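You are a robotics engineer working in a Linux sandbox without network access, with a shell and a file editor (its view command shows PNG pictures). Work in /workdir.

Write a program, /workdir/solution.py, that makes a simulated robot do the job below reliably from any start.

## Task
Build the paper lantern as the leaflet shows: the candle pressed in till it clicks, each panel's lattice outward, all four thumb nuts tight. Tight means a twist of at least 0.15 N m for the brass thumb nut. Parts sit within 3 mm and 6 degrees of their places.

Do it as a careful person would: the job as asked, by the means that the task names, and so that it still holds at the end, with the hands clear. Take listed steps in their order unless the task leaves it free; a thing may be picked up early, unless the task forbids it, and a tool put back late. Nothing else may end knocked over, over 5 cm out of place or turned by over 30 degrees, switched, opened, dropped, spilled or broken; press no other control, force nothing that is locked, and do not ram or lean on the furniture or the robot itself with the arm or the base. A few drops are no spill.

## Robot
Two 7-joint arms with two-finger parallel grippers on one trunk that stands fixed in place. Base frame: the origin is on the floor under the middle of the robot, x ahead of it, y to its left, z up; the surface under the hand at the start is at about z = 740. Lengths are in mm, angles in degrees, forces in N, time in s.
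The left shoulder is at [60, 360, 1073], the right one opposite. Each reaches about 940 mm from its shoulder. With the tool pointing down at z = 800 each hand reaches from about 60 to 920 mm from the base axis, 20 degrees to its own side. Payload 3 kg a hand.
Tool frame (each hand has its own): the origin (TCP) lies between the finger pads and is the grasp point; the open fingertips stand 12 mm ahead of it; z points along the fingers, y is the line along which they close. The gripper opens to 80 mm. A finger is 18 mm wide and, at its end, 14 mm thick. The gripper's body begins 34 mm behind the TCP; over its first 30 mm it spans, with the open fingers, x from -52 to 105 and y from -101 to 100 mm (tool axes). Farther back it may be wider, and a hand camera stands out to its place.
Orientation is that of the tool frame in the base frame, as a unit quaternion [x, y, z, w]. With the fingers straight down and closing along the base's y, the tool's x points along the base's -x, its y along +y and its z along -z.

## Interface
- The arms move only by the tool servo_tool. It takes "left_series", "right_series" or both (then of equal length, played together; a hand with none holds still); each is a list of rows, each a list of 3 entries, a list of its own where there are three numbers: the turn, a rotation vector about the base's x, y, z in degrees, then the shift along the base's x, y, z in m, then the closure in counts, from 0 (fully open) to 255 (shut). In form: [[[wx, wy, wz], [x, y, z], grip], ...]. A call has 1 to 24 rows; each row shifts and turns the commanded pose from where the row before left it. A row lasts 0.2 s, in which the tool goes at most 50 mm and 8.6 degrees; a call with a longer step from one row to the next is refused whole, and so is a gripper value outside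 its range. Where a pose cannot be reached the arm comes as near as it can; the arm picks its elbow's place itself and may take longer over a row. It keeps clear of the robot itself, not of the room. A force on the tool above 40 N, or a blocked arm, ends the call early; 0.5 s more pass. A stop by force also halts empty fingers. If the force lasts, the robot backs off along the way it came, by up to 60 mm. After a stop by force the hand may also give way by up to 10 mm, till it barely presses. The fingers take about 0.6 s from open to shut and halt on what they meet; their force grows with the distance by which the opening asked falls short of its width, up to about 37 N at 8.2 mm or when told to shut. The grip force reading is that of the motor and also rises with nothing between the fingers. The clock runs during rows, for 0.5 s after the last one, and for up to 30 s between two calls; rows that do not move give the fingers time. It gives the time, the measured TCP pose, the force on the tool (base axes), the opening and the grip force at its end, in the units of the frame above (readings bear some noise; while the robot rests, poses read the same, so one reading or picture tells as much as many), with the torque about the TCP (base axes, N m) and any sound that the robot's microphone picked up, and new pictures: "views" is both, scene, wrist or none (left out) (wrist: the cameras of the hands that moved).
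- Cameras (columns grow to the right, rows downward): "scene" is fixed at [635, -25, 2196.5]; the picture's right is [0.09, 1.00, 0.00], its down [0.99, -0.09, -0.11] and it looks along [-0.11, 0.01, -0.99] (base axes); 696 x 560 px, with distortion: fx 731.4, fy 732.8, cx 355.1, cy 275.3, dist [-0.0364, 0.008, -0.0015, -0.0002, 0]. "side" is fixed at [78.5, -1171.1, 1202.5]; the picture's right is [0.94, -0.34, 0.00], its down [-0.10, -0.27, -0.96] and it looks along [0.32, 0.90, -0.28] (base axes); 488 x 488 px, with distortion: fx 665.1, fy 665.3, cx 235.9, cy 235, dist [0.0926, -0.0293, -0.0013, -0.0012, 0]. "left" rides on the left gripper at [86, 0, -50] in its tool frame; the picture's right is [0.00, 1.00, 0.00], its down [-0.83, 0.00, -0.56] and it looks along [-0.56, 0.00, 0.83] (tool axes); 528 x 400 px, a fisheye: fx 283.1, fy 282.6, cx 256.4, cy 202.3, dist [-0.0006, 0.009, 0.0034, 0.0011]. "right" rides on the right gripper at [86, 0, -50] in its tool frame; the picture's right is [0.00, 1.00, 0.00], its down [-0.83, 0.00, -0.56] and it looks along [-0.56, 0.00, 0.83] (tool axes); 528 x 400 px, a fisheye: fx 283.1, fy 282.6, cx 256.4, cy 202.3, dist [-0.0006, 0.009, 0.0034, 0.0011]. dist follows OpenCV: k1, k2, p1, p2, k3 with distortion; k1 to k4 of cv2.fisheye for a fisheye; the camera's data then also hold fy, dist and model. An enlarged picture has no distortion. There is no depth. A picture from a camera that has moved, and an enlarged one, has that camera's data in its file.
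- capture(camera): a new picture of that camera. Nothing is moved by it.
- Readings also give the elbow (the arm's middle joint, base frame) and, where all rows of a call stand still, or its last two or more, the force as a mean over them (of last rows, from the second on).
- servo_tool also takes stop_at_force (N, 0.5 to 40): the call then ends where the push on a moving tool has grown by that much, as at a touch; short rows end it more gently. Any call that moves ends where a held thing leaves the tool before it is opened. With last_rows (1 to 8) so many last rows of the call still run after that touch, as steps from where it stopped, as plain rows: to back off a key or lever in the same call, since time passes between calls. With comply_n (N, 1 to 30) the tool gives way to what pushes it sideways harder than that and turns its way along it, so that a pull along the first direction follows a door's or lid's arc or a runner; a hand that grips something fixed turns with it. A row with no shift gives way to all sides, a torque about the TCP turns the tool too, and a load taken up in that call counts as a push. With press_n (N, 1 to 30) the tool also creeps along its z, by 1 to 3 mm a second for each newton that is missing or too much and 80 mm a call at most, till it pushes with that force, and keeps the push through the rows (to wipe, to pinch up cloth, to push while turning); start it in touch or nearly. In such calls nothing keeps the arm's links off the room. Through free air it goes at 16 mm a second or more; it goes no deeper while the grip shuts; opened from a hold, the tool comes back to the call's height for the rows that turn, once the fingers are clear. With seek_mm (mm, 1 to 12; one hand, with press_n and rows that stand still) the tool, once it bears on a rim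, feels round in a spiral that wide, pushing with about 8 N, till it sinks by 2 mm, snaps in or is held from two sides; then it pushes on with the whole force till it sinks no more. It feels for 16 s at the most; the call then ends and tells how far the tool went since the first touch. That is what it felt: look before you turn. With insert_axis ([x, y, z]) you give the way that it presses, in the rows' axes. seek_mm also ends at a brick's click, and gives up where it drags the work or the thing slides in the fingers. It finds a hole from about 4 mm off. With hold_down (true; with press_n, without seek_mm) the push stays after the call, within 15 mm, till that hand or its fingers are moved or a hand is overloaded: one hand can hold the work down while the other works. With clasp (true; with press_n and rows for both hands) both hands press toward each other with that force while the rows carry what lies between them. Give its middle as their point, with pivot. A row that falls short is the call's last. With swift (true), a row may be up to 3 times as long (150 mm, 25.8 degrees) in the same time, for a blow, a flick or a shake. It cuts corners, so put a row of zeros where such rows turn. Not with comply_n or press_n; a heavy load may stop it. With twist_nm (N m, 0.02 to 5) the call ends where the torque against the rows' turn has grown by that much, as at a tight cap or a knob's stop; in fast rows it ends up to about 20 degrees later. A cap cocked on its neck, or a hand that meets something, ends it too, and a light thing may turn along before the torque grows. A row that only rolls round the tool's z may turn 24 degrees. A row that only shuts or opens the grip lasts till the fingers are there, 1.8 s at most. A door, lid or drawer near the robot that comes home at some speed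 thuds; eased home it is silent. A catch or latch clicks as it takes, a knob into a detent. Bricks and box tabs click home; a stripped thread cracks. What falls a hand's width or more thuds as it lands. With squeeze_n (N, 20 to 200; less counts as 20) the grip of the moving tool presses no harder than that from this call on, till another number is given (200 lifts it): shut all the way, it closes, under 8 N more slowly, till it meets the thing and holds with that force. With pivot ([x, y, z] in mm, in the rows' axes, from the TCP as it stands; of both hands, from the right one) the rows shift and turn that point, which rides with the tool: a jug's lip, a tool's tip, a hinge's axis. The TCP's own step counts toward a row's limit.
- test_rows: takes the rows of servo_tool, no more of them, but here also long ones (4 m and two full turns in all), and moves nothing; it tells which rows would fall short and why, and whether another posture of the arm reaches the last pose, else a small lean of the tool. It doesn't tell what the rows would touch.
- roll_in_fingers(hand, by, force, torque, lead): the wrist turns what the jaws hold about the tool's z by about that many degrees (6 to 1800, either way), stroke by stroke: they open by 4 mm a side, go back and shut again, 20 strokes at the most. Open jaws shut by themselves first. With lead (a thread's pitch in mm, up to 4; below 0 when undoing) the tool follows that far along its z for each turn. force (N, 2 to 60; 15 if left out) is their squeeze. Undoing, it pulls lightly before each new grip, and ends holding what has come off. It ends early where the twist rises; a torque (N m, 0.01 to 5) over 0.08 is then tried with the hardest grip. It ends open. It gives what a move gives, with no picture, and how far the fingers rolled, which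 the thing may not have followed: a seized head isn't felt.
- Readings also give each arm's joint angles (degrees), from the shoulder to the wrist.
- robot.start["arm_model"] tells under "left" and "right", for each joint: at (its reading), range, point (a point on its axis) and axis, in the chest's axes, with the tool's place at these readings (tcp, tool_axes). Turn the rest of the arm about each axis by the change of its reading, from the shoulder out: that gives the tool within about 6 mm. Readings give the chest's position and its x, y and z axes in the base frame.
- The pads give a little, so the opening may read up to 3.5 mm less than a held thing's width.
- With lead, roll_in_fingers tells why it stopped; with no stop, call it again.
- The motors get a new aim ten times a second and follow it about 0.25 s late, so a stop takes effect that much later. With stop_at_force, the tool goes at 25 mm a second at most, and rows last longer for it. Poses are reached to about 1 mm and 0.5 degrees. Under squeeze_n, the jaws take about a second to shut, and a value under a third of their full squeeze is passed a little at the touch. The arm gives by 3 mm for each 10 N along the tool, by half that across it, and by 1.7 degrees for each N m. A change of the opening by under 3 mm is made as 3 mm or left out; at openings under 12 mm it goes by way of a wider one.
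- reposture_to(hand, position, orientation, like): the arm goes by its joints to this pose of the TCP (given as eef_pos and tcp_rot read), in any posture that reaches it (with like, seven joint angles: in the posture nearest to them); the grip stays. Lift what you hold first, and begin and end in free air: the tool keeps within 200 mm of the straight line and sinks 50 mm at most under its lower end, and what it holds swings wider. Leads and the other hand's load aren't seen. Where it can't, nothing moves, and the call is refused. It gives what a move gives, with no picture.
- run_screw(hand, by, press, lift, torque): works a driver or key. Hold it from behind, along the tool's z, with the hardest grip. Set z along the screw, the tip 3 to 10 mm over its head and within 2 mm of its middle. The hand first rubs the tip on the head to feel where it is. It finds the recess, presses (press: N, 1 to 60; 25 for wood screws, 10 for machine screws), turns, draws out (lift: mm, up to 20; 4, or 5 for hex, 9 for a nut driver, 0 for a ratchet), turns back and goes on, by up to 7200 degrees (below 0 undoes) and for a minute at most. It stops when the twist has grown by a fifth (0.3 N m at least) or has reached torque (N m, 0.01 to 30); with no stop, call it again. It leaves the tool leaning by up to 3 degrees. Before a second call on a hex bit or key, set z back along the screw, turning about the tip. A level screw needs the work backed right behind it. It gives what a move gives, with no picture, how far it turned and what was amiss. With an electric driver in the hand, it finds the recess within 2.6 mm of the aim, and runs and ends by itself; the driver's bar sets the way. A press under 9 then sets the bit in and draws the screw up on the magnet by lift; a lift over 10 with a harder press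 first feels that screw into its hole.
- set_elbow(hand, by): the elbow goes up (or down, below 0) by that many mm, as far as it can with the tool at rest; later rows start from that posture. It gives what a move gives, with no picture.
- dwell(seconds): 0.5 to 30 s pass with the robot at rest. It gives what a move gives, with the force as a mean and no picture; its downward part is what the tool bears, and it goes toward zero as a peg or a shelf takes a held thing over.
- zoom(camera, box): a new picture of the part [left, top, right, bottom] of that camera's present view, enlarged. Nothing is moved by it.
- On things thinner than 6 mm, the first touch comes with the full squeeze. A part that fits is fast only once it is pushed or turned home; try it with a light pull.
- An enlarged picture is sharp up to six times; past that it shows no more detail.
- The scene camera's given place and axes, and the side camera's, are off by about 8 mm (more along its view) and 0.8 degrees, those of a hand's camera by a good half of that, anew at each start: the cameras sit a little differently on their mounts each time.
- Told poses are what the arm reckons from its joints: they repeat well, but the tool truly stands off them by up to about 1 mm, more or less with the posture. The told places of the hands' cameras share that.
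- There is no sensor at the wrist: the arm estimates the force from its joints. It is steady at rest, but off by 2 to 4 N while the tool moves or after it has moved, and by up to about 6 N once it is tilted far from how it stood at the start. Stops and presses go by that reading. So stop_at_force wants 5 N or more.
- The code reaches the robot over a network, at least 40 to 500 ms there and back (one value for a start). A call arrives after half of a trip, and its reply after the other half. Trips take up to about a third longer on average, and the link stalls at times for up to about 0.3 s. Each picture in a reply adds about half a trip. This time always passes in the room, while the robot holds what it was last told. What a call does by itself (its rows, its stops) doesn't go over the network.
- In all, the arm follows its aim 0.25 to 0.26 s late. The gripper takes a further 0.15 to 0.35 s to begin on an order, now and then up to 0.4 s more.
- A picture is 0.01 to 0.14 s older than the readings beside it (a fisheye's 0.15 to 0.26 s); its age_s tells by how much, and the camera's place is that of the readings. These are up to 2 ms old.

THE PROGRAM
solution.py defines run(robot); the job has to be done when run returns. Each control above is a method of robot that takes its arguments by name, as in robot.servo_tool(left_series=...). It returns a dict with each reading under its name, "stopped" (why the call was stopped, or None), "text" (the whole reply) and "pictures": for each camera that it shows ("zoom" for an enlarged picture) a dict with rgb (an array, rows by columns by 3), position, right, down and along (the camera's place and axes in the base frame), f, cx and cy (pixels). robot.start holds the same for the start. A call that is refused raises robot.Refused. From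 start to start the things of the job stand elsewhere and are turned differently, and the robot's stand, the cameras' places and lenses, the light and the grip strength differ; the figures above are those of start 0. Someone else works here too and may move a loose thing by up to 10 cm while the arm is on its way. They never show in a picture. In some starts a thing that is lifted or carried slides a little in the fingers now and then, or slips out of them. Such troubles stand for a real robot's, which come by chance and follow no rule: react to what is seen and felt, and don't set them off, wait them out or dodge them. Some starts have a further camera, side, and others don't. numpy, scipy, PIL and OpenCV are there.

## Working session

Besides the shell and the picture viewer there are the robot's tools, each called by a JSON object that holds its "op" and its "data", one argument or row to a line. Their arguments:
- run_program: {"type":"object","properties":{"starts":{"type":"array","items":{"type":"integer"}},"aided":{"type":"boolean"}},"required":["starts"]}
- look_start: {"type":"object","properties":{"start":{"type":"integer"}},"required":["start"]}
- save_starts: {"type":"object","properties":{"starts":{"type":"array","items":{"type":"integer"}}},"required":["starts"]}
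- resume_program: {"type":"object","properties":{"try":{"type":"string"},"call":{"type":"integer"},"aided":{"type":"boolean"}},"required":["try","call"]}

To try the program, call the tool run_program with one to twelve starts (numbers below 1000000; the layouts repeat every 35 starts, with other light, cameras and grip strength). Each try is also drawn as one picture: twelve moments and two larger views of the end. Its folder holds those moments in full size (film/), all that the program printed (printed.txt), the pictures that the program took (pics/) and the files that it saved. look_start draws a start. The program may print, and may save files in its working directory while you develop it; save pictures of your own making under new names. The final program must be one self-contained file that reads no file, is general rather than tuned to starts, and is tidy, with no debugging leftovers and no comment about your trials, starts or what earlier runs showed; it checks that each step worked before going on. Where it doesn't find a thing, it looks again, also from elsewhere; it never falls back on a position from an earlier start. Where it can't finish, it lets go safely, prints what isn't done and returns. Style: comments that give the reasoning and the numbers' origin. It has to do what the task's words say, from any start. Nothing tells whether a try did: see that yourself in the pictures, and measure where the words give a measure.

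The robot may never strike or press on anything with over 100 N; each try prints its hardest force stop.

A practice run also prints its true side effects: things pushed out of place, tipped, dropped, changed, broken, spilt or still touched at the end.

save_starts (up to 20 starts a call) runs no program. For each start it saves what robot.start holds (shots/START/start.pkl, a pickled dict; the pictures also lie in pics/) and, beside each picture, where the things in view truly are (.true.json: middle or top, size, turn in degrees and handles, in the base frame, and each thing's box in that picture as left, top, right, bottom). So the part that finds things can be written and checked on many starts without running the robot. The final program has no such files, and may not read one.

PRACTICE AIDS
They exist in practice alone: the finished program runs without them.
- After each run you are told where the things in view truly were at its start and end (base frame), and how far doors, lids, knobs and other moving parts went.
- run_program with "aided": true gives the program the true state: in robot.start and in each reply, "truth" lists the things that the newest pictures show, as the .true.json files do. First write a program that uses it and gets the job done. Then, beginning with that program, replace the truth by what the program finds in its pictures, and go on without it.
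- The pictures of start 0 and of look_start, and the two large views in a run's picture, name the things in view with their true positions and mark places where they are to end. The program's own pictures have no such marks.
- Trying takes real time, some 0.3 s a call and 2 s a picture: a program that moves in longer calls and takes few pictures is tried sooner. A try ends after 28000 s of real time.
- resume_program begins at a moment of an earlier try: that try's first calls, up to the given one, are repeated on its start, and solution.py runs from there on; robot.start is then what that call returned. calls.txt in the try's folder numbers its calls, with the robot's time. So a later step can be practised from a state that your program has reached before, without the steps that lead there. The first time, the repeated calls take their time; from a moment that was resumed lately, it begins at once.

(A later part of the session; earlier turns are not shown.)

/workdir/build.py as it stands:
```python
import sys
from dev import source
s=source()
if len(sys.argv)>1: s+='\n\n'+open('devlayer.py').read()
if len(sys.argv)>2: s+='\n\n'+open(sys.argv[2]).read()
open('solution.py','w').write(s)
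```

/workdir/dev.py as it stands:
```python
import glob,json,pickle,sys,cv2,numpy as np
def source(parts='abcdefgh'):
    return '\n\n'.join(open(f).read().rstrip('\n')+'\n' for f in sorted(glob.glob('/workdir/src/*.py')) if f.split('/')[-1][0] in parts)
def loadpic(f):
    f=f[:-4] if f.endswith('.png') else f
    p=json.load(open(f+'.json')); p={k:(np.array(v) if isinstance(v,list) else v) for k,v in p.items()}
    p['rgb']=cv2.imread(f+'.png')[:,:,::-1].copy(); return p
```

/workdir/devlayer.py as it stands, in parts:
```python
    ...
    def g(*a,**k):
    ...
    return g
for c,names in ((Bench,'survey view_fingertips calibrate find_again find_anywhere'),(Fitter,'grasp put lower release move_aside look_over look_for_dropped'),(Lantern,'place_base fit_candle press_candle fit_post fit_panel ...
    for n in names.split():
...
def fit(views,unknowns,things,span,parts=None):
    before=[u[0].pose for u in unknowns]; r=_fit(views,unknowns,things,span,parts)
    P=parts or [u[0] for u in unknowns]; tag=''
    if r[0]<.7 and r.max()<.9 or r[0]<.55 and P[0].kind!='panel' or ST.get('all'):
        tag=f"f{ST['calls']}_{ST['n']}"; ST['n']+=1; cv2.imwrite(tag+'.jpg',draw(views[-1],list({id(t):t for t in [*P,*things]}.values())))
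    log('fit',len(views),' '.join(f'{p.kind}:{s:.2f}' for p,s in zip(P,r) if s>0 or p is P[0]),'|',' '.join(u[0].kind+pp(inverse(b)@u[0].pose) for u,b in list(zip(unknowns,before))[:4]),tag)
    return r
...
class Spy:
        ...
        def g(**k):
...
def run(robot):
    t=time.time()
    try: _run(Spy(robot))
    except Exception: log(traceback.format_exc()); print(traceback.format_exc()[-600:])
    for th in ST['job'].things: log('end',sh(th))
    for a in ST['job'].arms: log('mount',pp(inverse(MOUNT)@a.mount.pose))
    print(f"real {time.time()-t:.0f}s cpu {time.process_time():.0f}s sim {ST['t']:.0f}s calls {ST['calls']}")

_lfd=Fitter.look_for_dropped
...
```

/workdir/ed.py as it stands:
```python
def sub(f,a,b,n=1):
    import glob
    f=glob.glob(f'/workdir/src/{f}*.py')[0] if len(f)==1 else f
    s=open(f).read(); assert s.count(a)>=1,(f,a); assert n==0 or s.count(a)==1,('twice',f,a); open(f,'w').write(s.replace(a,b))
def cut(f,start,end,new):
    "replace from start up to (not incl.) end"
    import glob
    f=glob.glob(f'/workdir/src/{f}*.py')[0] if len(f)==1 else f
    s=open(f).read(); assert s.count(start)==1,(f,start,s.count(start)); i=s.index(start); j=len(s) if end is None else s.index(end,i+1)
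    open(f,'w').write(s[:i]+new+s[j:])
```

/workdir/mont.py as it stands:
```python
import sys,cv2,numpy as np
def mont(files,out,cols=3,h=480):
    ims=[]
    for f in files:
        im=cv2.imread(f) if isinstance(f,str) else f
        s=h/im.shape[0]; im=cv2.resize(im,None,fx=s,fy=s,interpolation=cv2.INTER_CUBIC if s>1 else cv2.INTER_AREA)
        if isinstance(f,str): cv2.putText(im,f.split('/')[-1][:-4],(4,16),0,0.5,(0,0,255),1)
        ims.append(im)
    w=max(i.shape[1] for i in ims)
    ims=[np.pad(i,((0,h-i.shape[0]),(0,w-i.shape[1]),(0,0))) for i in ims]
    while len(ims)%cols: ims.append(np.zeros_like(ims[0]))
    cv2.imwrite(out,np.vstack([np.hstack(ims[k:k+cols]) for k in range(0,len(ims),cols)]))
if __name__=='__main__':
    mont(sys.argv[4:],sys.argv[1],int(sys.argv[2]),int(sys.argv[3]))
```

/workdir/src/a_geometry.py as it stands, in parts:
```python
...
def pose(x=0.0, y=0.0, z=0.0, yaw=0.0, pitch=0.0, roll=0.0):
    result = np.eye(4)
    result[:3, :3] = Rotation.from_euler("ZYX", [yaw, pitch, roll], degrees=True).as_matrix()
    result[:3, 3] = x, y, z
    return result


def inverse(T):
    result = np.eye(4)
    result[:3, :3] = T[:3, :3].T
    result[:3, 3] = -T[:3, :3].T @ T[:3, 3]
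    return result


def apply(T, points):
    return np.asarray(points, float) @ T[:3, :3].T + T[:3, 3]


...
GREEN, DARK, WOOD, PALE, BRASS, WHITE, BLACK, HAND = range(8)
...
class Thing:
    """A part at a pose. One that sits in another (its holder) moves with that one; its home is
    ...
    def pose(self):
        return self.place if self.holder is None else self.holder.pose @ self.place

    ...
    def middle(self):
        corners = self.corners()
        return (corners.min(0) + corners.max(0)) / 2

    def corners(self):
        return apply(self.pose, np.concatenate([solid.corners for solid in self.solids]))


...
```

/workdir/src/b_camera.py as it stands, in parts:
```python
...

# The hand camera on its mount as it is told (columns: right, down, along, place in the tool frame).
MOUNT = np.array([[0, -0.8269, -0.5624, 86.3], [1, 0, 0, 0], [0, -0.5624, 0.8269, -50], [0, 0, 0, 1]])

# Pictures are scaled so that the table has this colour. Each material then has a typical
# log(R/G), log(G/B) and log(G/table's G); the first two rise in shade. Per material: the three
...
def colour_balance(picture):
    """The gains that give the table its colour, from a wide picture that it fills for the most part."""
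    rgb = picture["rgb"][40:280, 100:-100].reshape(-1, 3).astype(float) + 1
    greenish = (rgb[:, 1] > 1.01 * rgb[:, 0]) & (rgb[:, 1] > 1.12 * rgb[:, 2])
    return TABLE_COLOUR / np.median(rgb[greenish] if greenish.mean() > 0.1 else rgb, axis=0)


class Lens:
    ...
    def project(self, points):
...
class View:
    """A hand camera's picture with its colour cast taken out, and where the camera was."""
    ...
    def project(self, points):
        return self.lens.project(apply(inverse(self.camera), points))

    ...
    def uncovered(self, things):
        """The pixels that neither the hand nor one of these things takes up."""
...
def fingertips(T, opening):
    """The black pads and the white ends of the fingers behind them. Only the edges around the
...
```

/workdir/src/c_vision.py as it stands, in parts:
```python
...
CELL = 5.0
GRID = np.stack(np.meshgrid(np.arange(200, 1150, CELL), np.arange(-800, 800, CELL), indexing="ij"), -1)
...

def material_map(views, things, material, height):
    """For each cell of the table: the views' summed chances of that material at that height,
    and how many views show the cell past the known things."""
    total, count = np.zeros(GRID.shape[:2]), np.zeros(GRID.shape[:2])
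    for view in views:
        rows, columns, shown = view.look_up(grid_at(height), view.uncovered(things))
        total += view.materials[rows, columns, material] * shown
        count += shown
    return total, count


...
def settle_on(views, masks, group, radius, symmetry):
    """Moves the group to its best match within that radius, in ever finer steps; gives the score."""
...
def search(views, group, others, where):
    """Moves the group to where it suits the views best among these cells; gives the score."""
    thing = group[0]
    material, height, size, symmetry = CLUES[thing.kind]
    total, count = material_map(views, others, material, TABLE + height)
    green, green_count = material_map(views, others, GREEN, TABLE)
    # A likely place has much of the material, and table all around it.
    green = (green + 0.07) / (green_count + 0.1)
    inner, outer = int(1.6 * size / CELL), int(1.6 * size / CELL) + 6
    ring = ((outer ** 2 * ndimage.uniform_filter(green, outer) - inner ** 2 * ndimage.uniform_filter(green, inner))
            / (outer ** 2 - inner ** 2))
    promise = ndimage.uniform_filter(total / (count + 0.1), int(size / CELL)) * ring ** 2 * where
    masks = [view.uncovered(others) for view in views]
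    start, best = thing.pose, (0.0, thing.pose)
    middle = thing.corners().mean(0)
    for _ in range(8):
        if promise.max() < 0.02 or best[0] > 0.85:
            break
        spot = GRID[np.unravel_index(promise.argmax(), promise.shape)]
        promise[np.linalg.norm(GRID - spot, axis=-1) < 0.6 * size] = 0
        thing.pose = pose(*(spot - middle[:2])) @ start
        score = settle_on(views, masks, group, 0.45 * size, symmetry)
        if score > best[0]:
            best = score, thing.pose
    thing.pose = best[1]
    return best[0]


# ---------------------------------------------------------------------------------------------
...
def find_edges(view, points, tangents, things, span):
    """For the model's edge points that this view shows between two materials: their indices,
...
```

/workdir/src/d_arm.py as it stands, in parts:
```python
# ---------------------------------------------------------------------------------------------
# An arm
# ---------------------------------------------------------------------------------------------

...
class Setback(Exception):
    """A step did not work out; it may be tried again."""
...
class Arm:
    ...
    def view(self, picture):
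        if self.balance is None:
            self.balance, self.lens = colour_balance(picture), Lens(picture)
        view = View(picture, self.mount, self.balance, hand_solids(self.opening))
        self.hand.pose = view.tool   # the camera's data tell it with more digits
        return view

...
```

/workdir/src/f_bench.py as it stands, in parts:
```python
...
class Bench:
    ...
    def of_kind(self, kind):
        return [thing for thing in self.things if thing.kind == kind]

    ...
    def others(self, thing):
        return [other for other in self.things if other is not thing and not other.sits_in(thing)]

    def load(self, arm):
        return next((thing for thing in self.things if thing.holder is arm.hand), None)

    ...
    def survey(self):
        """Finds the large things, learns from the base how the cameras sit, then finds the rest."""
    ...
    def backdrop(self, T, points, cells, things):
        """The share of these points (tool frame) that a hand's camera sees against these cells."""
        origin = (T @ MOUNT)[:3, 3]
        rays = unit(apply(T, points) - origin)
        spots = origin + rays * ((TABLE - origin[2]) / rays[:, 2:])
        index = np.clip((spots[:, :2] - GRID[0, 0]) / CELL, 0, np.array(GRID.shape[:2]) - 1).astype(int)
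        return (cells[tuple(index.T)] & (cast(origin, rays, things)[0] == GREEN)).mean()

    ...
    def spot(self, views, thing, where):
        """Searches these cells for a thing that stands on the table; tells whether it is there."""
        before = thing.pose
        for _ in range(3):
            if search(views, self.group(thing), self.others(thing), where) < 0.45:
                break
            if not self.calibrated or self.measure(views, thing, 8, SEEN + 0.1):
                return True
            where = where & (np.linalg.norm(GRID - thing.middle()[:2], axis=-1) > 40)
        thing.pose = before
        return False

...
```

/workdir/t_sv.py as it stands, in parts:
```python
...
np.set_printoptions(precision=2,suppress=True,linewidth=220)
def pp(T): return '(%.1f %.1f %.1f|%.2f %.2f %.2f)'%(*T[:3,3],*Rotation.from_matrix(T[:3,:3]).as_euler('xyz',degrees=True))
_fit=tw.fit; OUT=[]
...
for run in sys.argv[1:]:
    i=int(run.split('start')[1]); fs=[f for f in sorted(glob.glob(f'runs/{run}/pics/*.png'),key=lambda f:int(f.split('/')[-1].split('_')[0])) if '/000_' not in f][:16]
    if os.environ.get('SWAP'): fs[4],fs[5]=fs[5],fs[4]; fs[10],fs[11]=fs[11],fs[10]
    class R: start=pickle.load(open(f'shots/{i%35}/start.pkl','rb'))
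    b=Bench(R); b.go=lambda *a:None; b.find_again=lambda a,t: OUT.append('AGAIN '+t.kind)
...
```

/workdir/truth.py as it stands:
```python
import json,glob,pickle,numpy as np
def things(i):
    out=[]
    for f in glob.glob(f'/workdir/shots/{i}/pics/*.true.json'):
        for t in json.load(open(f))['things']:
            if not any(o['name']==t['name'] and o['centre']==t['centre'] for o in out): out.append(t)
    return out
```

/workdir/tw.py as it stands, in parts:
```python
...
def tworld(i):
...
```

```bash
cd /workdir && python3 mont.py m.png 2 400 runs/028_start1/pics/004_right.png runs/028_start1/pics/006_right.png runs/028_start1/pics/013_left.png runs/028_start1/pics/017_zoom.png; cat runs/028_start1/calls.txt | head -20 | cut -c1-150
```

```text
1 2.9 s servo_tool
2 5.1 s servo_tool
3 5.3 s capture
4 7.9 s servo_tool
5 8.1 s capture
6 12.6 s servo_tool
7 15.7 s servo_tool
8 15.9 s capture
9 18.6 s servo_tool
10 18.8 s capture
11 35.1 s servo_tool
12 38.5 s servo_tool
13 38.8 s zoom
14 41.9 s servo_tool
15 42.1 s zoom
16 45.6 s servo_tool
17 45.8 s zoom
18 49.3 s servo_tool
19 49.5 s zoom
20 53.0 s servo_tool
```

View /workdir/m.png

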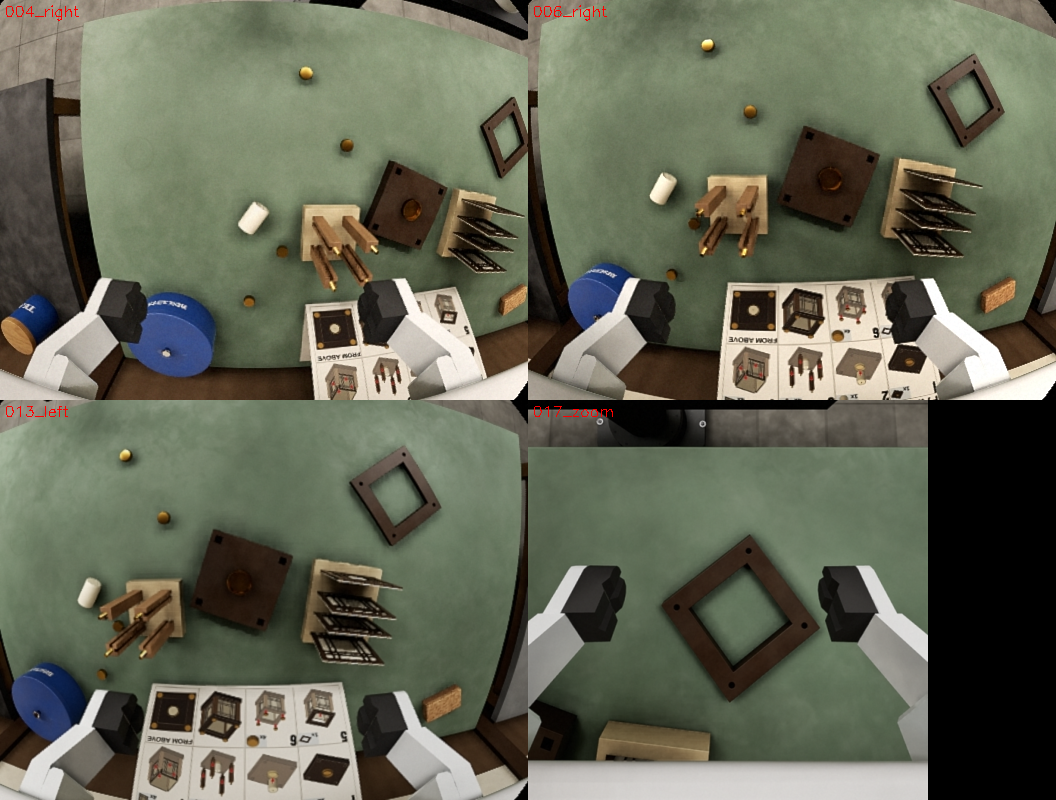

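```bash
cd /workdir && cat > sv.py <<'E'
# offline survey replay helper
from tw import *
import tw,sys,os,re,time
np.set_printoptions(precision=2,suppress=True,linewidth=220)
def pp(T): return '(%.1f %.1f %.1f|%.2f %.2f %.2f)'%(*T[:3,3],*Rotation.from_matrix(T[:3,:3]).as_euler('xyz',degrees=True))
def replay(run,cls=None):
    i=int(run.split('start')[1]); fs=[f for f in sorted(glob.glob(f'runs/{run}/pics/*.png'),key=lambda f:int(f.split('/')[-1].split('_')[0])) if '/000_' not in f][:16]
    if run.startswith('027'): fs[4],fs[5]=fs[5],fs[4]; fs[10],fs[11]=fs[11],fs[10]
    class R: start=pickle.load(open(f'shots/{i%35}/start.pkl','rb'))
    b=(cls or Bench)(R); b.out=[]; b.go=lambda *a:None; b.find_again=lambda a,t: b.out.append('AGAIN '+t.kind)
    def nowhere(t): raise Setback('no '+t.kind)
    b.find_anywhere=nowhere
    for a in b.arms:
        a.look=lambda a=a: a.view(loadpic(fs.pop(0))); a.zoom=lambda *x,a=a: a.view(loadpic(fs.pop(0))); a.open_to=lambda w,a=a: setattr(a,'opening',w+.1)
    return b
E
cat > t1.py <<'E'
from sv import *
b=replay('028_start1')
_so=tw.settle_on
def so(v,m,g,r,s):
    x=_so(v,m,g,r,s)
    if g[0].kind=='candle': print('cand',g[0].middle(),round(x,2))
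    return x
tw.settle_on=so
_fit=tw.fit
def fit2(views,unk,things,span,parts=None):
    r=_fit(views,unk,things,span,parts)
    if parts and parts[0].kind=='fingertips': print('tips',span,r,pp(unk[0][0].pose@inverse(MOUNT)))
    return r
tw.fit=fit2
b.survey()
tot,cnt=material_map(b.overview,b.others(b.of_kind('candle')[0]),WHITE,765)
im=np.hstack([b.bare*255.,b.field*255.,b.table*255.,tot/(cnt+.1)*255]).astype(np.uint8)
cv2.imwrite('m.png',np.vstack([im[:,:640],im[:,640:]]).repeat(2,0).repeat(2,1))
E
python3 t1.py
```

```text
tips 12 [1.] (-3.4 2.6 6.4|0.00 0.00 -0.04)
tips 2 [1.] (-3.5 2.6 6.5|0.06 0.11 0.08)
tips 2 [1.] (-4.5 2.6 7.2|0.07 0.10 0.10)
tips 12 [1.] (-5.2 1.6 2.2|0.00 0.00 0.22)
tips 2 [1.] (-5.3 1.6 2.2|-0.22 -0.47 0.00)
tips 2 [1.] (-6.3 1.6 2.9|-0.23 -0.50 -0.02)
cand [ 665.41 -296.06  758.  ] 0.64
cand [ 664.96 -297.61  758.  ] 0.64
cand [ 232.94 -404.96  758.  ] 0.73
cand [895.21 234.2  758.  ] 0.69
cand [ 233.59 -350.3   758.  ] 0.7
cand [ 233.59 -538.24  758.  ] 0.72
cand [ 886.41 -152.78  758.  ] 0.58
cand [234.79 399.19 758.  ] 0.7
cand [ 665.41 -296.32  758.  ] 0.64
cand [ 665.62 -296.3   758.  ] 0.64
cand [895.21 233.94 758.  ] 0.7
cand [ 233.59 -349.38  758.  ] 0.7
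cand [ 233.59 -538.24  758.  ] 0.72
cand [ 886.41 -152.91  758.  ] 0.58
cand [235.44 391.31 758.  ] 0.7
cand [ 360.44 -668.64  758.  ] 0.65
```

View /workdir/m.png

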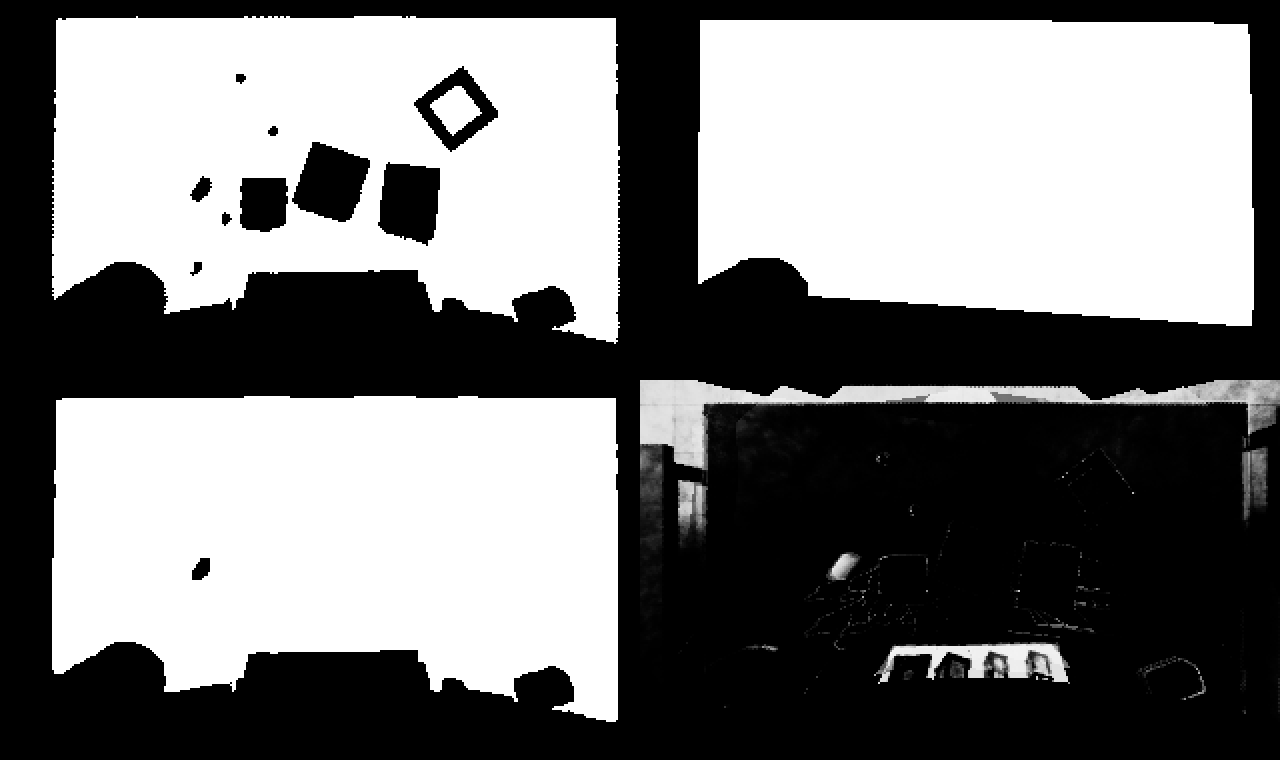

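```bash
cd /workdir && cat > t1.py <<'E'
from sv import *
from mont import mont
bal=colour_balance(loadpic('runs/028_start1/pics/010_left')); p=loadpic('runs/028_start1/pics/017_zoom.png')
mount=Thing('camera',MOUNT,solids=[]); v=View(p,mount,bal,[]); F=fingertips(v.tool,70.1)
for k,span in enumerate((12,2,2,2,2,2,1,1,1)):
    r=fit([v],[(mount,(4,4,4,0,0,1 if k==0 else 0),np.eye(4))],[],span,[F]); print(span,r,pp(mount.pose@inverse(MOUNT)))
    T=F.pose; P=apply(T,F.edge_points); G=F.edge_tangents@T[:3,:3].T
    e=find_edges(v,P,G,[F],0.8)
    if k in(0,8):
        for i,n,s,t,w in zip(*e): print('  ',F.edge_points[i],n,round(((v.project(P[i])-t)*n).sum()/s,2),round(w,2))
im=np.clip(v.rgb,0,255).astype(np.uint8)[:,:,::-1].copy(); im=cv2.resize(im,None,fx=4,fy=4,interpolation=cv2.INTER_CUBIC)
for (u,vv),wt in zip((v.project(P[e[0]])+.5)*4-.5,e[4]): cv2.circle(im,(int(round(u)),int(round(vv))),2,(255,255,0) if wt>0 else (255,0,255),-1)
cv2.imwrite('m.png',np.hstack([im[800:1350,0:600],im[800:1350,-660:-60]]))
E
python3 t1.py
```

```text
12 [1.] (-3.4 2.6 6.4|0.00 0.00 -0.04)
   [  9.   -43.49  10.35] [ 0. -1.] 0.03 1.0
   [  9.   -41.16  10.35] [ 0. -1.] -0.06 1.0
   [  9.   -38.84  10.35] [ 0. -1.] -0.01 1.0
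   [  9.   -44.65  -3.72] [-0.88 -0.47] -0.05 1.0
   [  9.   -44.65  -1.16] [-0.88 -0.47] -0.03 1.0
   [  9.   -44.65   1.4 ] [-0.88 -0.47] -0.01 1.0
   [  9.   -44.65   3.95] [-0.88 -0.47] 0.0 1.0
   [  9.   -44.65   6.51] [-0.88 -0.47] 0.02 1.0
   [  9.   -44.65   9.07] [-0.88 -0.47] 0.1 1.0
   [  9.   -47.34  10.35] [ 0. -1.] 0.01 1.0
   [  9.   -46.26  10.35] [ 0. -1.] 0.0 1.0
   [  9.   -45.19  10.35] [ 0. -1.] 0.01 1.0
   [  9.   -44.65  -3.72] [-0.88 -0.47] -0.05 1.0
   [  9.   -44.65  -1.16] [-0.88 -0.47] -0.03 1.0
   [  9.   -44.65   1.4 ] [-0.88 -0.47] -0.01 1.0
   [  9.   -44.65   3.95] [-0.88 -0.47] 0.0 1.0
   [  9.   -44.65   6.51] [-0.88 -0.47] 0.02 1.0
   [  9.   -44.65   9.07] [-0.88 -0.47] 0.1 1.0
   [ 9.   38.84 10.35] [ 0. -1.] 0.1 1.0
   [ 9.   41.16 10.35] [ 0. -1.] 0.04 1.0
   [ 9.   43.49 10.35] [ 0. -1.] 0.01 1.0
   [ 9.   44.65 -3.72] [-0.9   0.43] 0.0 1.0
   [ 9.   44.65 -1.16] [-0.9   0.43] 0.01 1.0
   [ 9.   44.65  1.4 ] [-0.9   0.43] 0.0 1.0
   [ 9.   44.65  3.95] [-0.9   0.43] 0.01 1.0
   [ 9.   44.65  6.51] [-0.9   0.43] 0.01 1.0
   [ 9.   44.65  9.07] [-0.9   0.43] -0.02 1.0
   [ 9.   45.19 10.35] [ 0. -1.] -0.04 1.0
   [ 9.   46.26 10.35] [ 0. -1.] -0.03 1.0
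   [ 9.   47.34 10.35] [ 0. -1.] -0.05 1.0
   [ 9.   44.65 -3.72] [-0.9   0.43] 0.0 1.0
   [ 9.   44.65 -1.16] [-0.9   0.43] 0.01 1.0
   [ 9.   44.65  1.4 ] [-0.9   0.43] 0.0 1.0
   [ 9.   44.65  3.95] [-0.9   0.43] 0.01 1.0
   [ 9.   44.65  6.51] [-0.9   0.43] 0.01 1.0
   [ 9.   44.65  9.07] [-0.9   0.43] -0.02 1.0
2 [1.] (-3.4 2.6 6.4|0.00 0.00 -0.04)
2 [1.] (-3.5 2.6 6.5|0.00 0.00 -0.04)
2 [1.] (-3.7 2.6 6.7|-0.00 0.00 -0.04)
2 [1.] (-4.5 2.6 7.1|-0.00 0.00 -0.04)
2 [1.] (-6.7 2.6 8.6|-0.00 0.00 -0.04)
1 [0.33] (-7.2 2.6 8.4|0.00 0.00 -0.04)
1 [0.03] (-5.8 2.6 9.9|0.00 0.00 -0.04)
1 [0.] (12.0 2.6 3.9|0.00 0.00 -0.04)
   [  9.   -43.49  10.35] [ 0. -1.] 0.0 0.0
   [  9.   -41.16  10.35] [ 0. -1.] 0.0 0.0
   [  9.   -38.84  10.35] [ 0. -1.] 0.0 0.0
   [  9.   -44.65  -3.72] [-0.99 -0.14] 0.0 0.0
   [  9.   -44.65  -1.16] [-0.99 -0.14] 0.0 0.0
   [  9.   -44.65   1.4 ] [-0.99 -0.14] 0.0 0.0
   [  9.   -44.65   3.95] [-0.99 -0.14] 0.0 0.0
   [  9.   -44.65   6.51] [-0.99 -0.14] -0.0 0.0
   [  9.   -44.65   9.07] [-0.99 -0.14] 0.0 0.0
   [  9.   -47.34  10.35] [ 0. -1.] 0.0 0.0
   [  9.   -46.26  10.35] [ 0. -1.] -0.0 0.0
   [  9.   -45.19  10.35] [ 0. -1.] -0.0 0.0
   [  9.   -44.65  -3.72] [-0.99 -0.14] 0.0 0.0
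   [  9.   -44.65  -1.16] [-0.99 -0.14] 0.0 0.0
   [  9.   -44.65   1.4 ] [-0.99 -0.14] 0.0 0.0
   [  9.   -44.65   3.95] [-0.99 -0.14] 0.0 0.0
   [  9.   -44.65   6.51] [-0.99 -0.14] -0.0 0.0
   [  9.   -44.65   9.07] [-0.99 -0.14] 0.0 0.0
   [ 9.   38.84 10.35] [ 0. -1.] 0.0 0.0
   [ 9.   41.16 10.35] [ 0. -1.] 0.0 0.0
   [ 9.   43.49 10.35] [ 0. -1.] 0.0 0.0
   [ 9.   44.65 -3.72] [-0.99  0.13] 0.0 0.0
   [ 9.   44.65 -1.16] [-0.99  0.13] 0.0 0.0
   [ 9.   44.65  1.4 ] [-0.99  0.13] -0.0 0.0
   [ 9.   44.65  3.95] [-0.99  0.13] 0.0 0.0
   [ 9.   44.65  6.51] [-0.99  0.13] 0.0 0.0
   [ 9.   44.65  9.07] [-0.99  0.13] 0.0 0.0
   [ 9.   45.19 10.35] [ 0. -1.] -0.0 0.0
   [ 9.   46.26 10.35] [ 0. -1.] 0.0 0.0
   [ 9.   47.34 10.35] [ 0. -1.] 0.0 0.0
   [ 9.   44.65 -3.72] [-0.99  0.13] 0.0 0.0
   [ 9.   44.65 -1.16] [-0.99  0.13] 0.0 0.0
   [ 9.   44.65  1.4 ] [-0.99  0.13] -0.0 0.0
   [ 9.   44.65  3.95] [-0.99  0.13] 0.0 0.0
   [ 9.   44.65  6.51] [-0.99  0.13] 0.0 0.0
   [ 9.   44.65  9.07] [-0.99  0.13] 0.0 0.0
```

View /workdir/m.png

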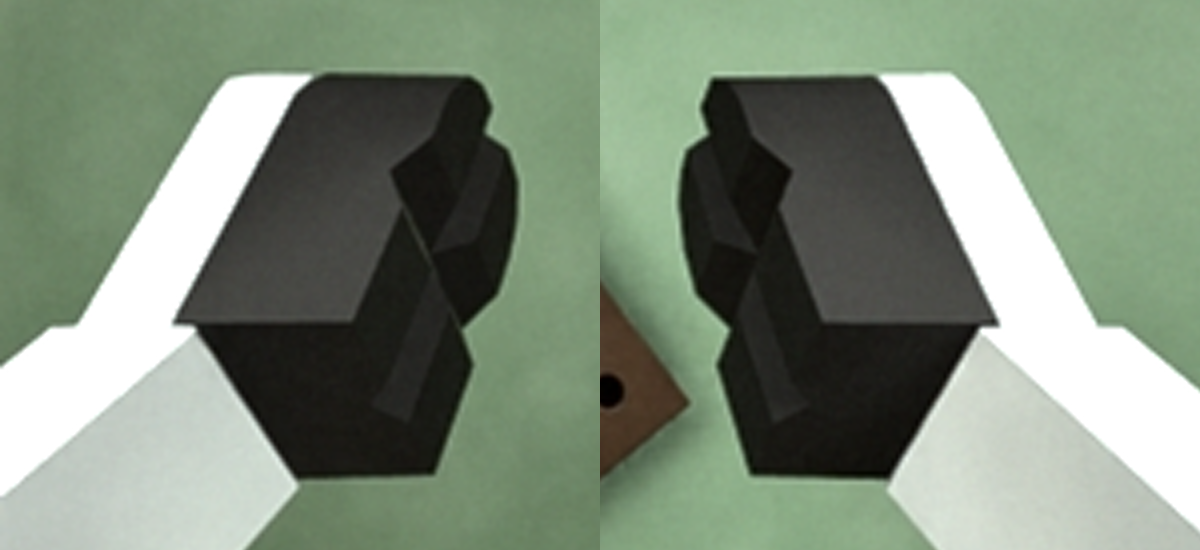

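```bash
cd /workdir && python3 - <<'E'
from ed import *
cut('a','def inverse(T):','def apply(','''def inverse(T):
    return np.linalg.inv(T)


''')
cut('b','# The hand camera on its mount','# Pictures are scaled','''# The hand camera on its mount as it is told (columns: right, down, along, place in the tool frame).
MOUNT = pose(86.3, 0, -50, yaw=90, roll=-34.22)

''')
cut('c','    masks = [view.uncovered(others) for view in views]\n    start, best','\n\n# ------','''    masks = [view.uncovered(others) for view in views]
    start, best = thing.pose, (0.0, thing.pose)
    middle = thing.corners().mean(0)
    for _ in range(8):
        if promise.max() < 0.02 or best[0] > 0.75:
            break
        spot = GRID[np.unravel_index(promise.argmax(), promise.shape)]
        promise[np.linalg.norm(GRID - spot, axis=-1) < 0.6 * size] = 0
        thing.pose = pose(*(spot - middle[:2])) @ start
        score = settle_on(views, masks, group, 0.45 * size, symmetry)
        score *= (np.sqrt(ring.clip(0)) * where)[cell_at(thing.middle())]
        if score > best[0]:
            best = score, thing.pose
    thing.pose = best[1]
    return best[0]
''')
sub('c','''def material_map(''','''def cell_at(points):
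    index = np.round((points[..., :2] - GRID[0, 0]) / CELL).clip(0, np.array(GRID.shape[:2]) - 1)
    return tuple(index.astype(int).T)


def material_map(''')
sub('f','''        index = np.clip((spots[:, :2] - GRID[0, 0]) / CELL, 0, np.array(GRID.shape[:2]) - 1).astype(int)
        return (cells[tuple(index.T)] &''','''        return (cells[cell_at(spots)] &''')
sub('f','self.others(thing), where) < 0.45:','self.others(thing), where) < 0.3:')
E
python3 - <<'E'
import os; os.chdir('/workdir')
from sv import *
np.set_printoptions(precision=4); print(MOUNT)
E
python3 t1.py | grep -v "^  "
cat > t_sv.py <<'E'
from sv import *
for run in sys.argv[1:]:
    b=replay(run); OUT=b.out; t=time.time(); i=int(run.split('start')[1])
    if not hasattr(tw,'_f'): tw._f,tw._s=tw.fit,tw.search
    def fit2(views,unk,things,span,parts=None):
        r=tw._f(views,unk,things,span,parts); OUT.append(f"{r[0]:.2f}"); return r
    def s2(v,g,o,w):
        r=tw._s(v,g,o,w); OUT.append(f"[{g[0].kind[:7]} {r:.2f}]"); return r
    tw.fit,tw.search=fit2,s2
    try: b.survey()
    except (Setback,IndexError) as e: OUT.append('FAIL '+str(e))
    W=tworld(i%35); err=[]
    for t_ in b.things:
        if t_.holder is None: err.append(f"{t_.kind[:6]} {min(np.linalg.norm((t_.middle()-w.middle())[:2]) for w in W if w.kind==t_.kind):.1f}")
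    print(run,*[pp(a.mount.pose@inverse(MOUNT)) for a in b.arms],f'{time.time()-t:.0f}s\n  ',*OUT,'\n  ',*err,flush=True)
E
(python3 t_sv.py 028_start1 027_start2 027_start3 > o1.txt &) ; python3 t_sv.py 028_start7 027_start4; sleep 25; cat o1.txt
```

```text
[[  0.      -0.8269  -0.5624  86.3   ]
 [  1.       0.       0.       0.    ]
 [ -0.      -0.5624   0.8269 -50.    ]
 [  0.       0.       0.       1.    ]]
12 [1.] (-3.3 2.6 6.4|-0.00 0.00 -0.04)
2 [1.] (-3.3 2.6 6.4|-0.00 0.00 -0.04)
2 [1.] (-3.3 2.6 6.4|-0.00 0.00 -0.04)
2 [1.] (-3.3 2.6 6.4|-0.00 0.00 -0.04)
2 [1.] (-3.3 2.6 6.4|-0.00 0.00 -0.04)
2 [1.] (-3.3 2.6 6.4|-0.00 0.00 -0.04)
1 [1.] (-3.3 2.6 6.4|-0.00 0.00 -0.04)
1 [1.] (-3.3 2.6 6.4|-0.00 0.00 -0.04)
1 [1.] (-3.3 2.6 6.4|-0.00 0.00 -0.04)
028_start7 (-1.9 -0.9 -5.9|0.00 0.08 -0.03) (-1.2 -9.8 3.8|-0.25 -0.11 0.14) 31s
   [post st 0.60] [panel s 0.45] [base 0.75] 1.00 0.98 1.00 0.98 1.00 1.00 0.98 1.00 0.98 1.00 0.84 0.85 [frame 0.75] 0.78 [candle 0.66] 0.86 [nut 0.72] 0.99 [nut 0.71] 1.00 [nut 0.69] 0.96 [nut 0.63] 0.69 
   post s 1.8 panel  2.1 base 0.5 frame 1.8 candle 1.9 nut 1.6 nut 1.1 nut 1.4 nut 3.2
027_start4 (4.4 -4.4 -5.7|0.36 -0.88 -1.00) (4.1 4.8 -0.5|-0.16 -0.20 -0.22) 33s
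   [post st 0.59] [panel s 0.51] [base 0.69] 0.92 0.98 0.92 0.98 0.92 0.94 0.97 0.94 0.97 0.94 0.83 0.74 [frame 0.72] 0.58 [frame 0.50] 0.20 [frame 0.48] 0.16 FAIL no frame 
   post s 2.2 panel  2.9 base 1.1
028_start1 (-5.1 1.6 2.1|-0.24 -0.48 -0.01) (-3.4 2.6 6.4|0.07 0.11 0.08) 28s
   [post st 0.51] [panel s 0.49] [base 0.64] 1.00 0.97 1.00 0.97 1.00 1.00 0.98 1.00 0.98 1.00 0.91 0.94 [frame 0.78] 0.88 [candle 0.59] 0.98 [nut 0.73] 0.99 [nut 0.66] 0.98 [nut 0.64] 0.98 [nut 0.62] 0.93 
   post s 3.2 panel  1.9 base 0.4 frame 2.1 candle 3.3 nut 3.0 nut 2.6 nut 3.1 nut 1.6
027_start2 (1.9 -1.7 -4.2|-0.25 -0.55 0.07) (-0.4 0.4 5.8|0.30 -0.12 -0.96) 29s
   [post st 0.57] [panel s 0.49] [base 0.76] 0.89 0.98 0.89 0.98 0.89 0.92 0.96 0.92 0.96 0.92 0.69 0.84 [frame 0.73] 0.49 [frame 0.50] 0.14 [frame 0.33] 0.02 FAIL no frame 
   post s 2.7 panel  0.4 base 0.4
027_start3 (0.0 0.0 0.0|0.00 0.00 -0.00) (0.0 -0.0 0.0|0.00 0.00 0.00) 15s
   [post st 0.54] [panel s 0.49] [base 0.62] 0.44 0.00 0.00 FAIL the left camera doesn't show its fingertips plainly 
   post s 3.8 panel  4.8 base 5.8
```

```bash
cd /workdir && python3 build.py dev
```

```text
(no output)
```

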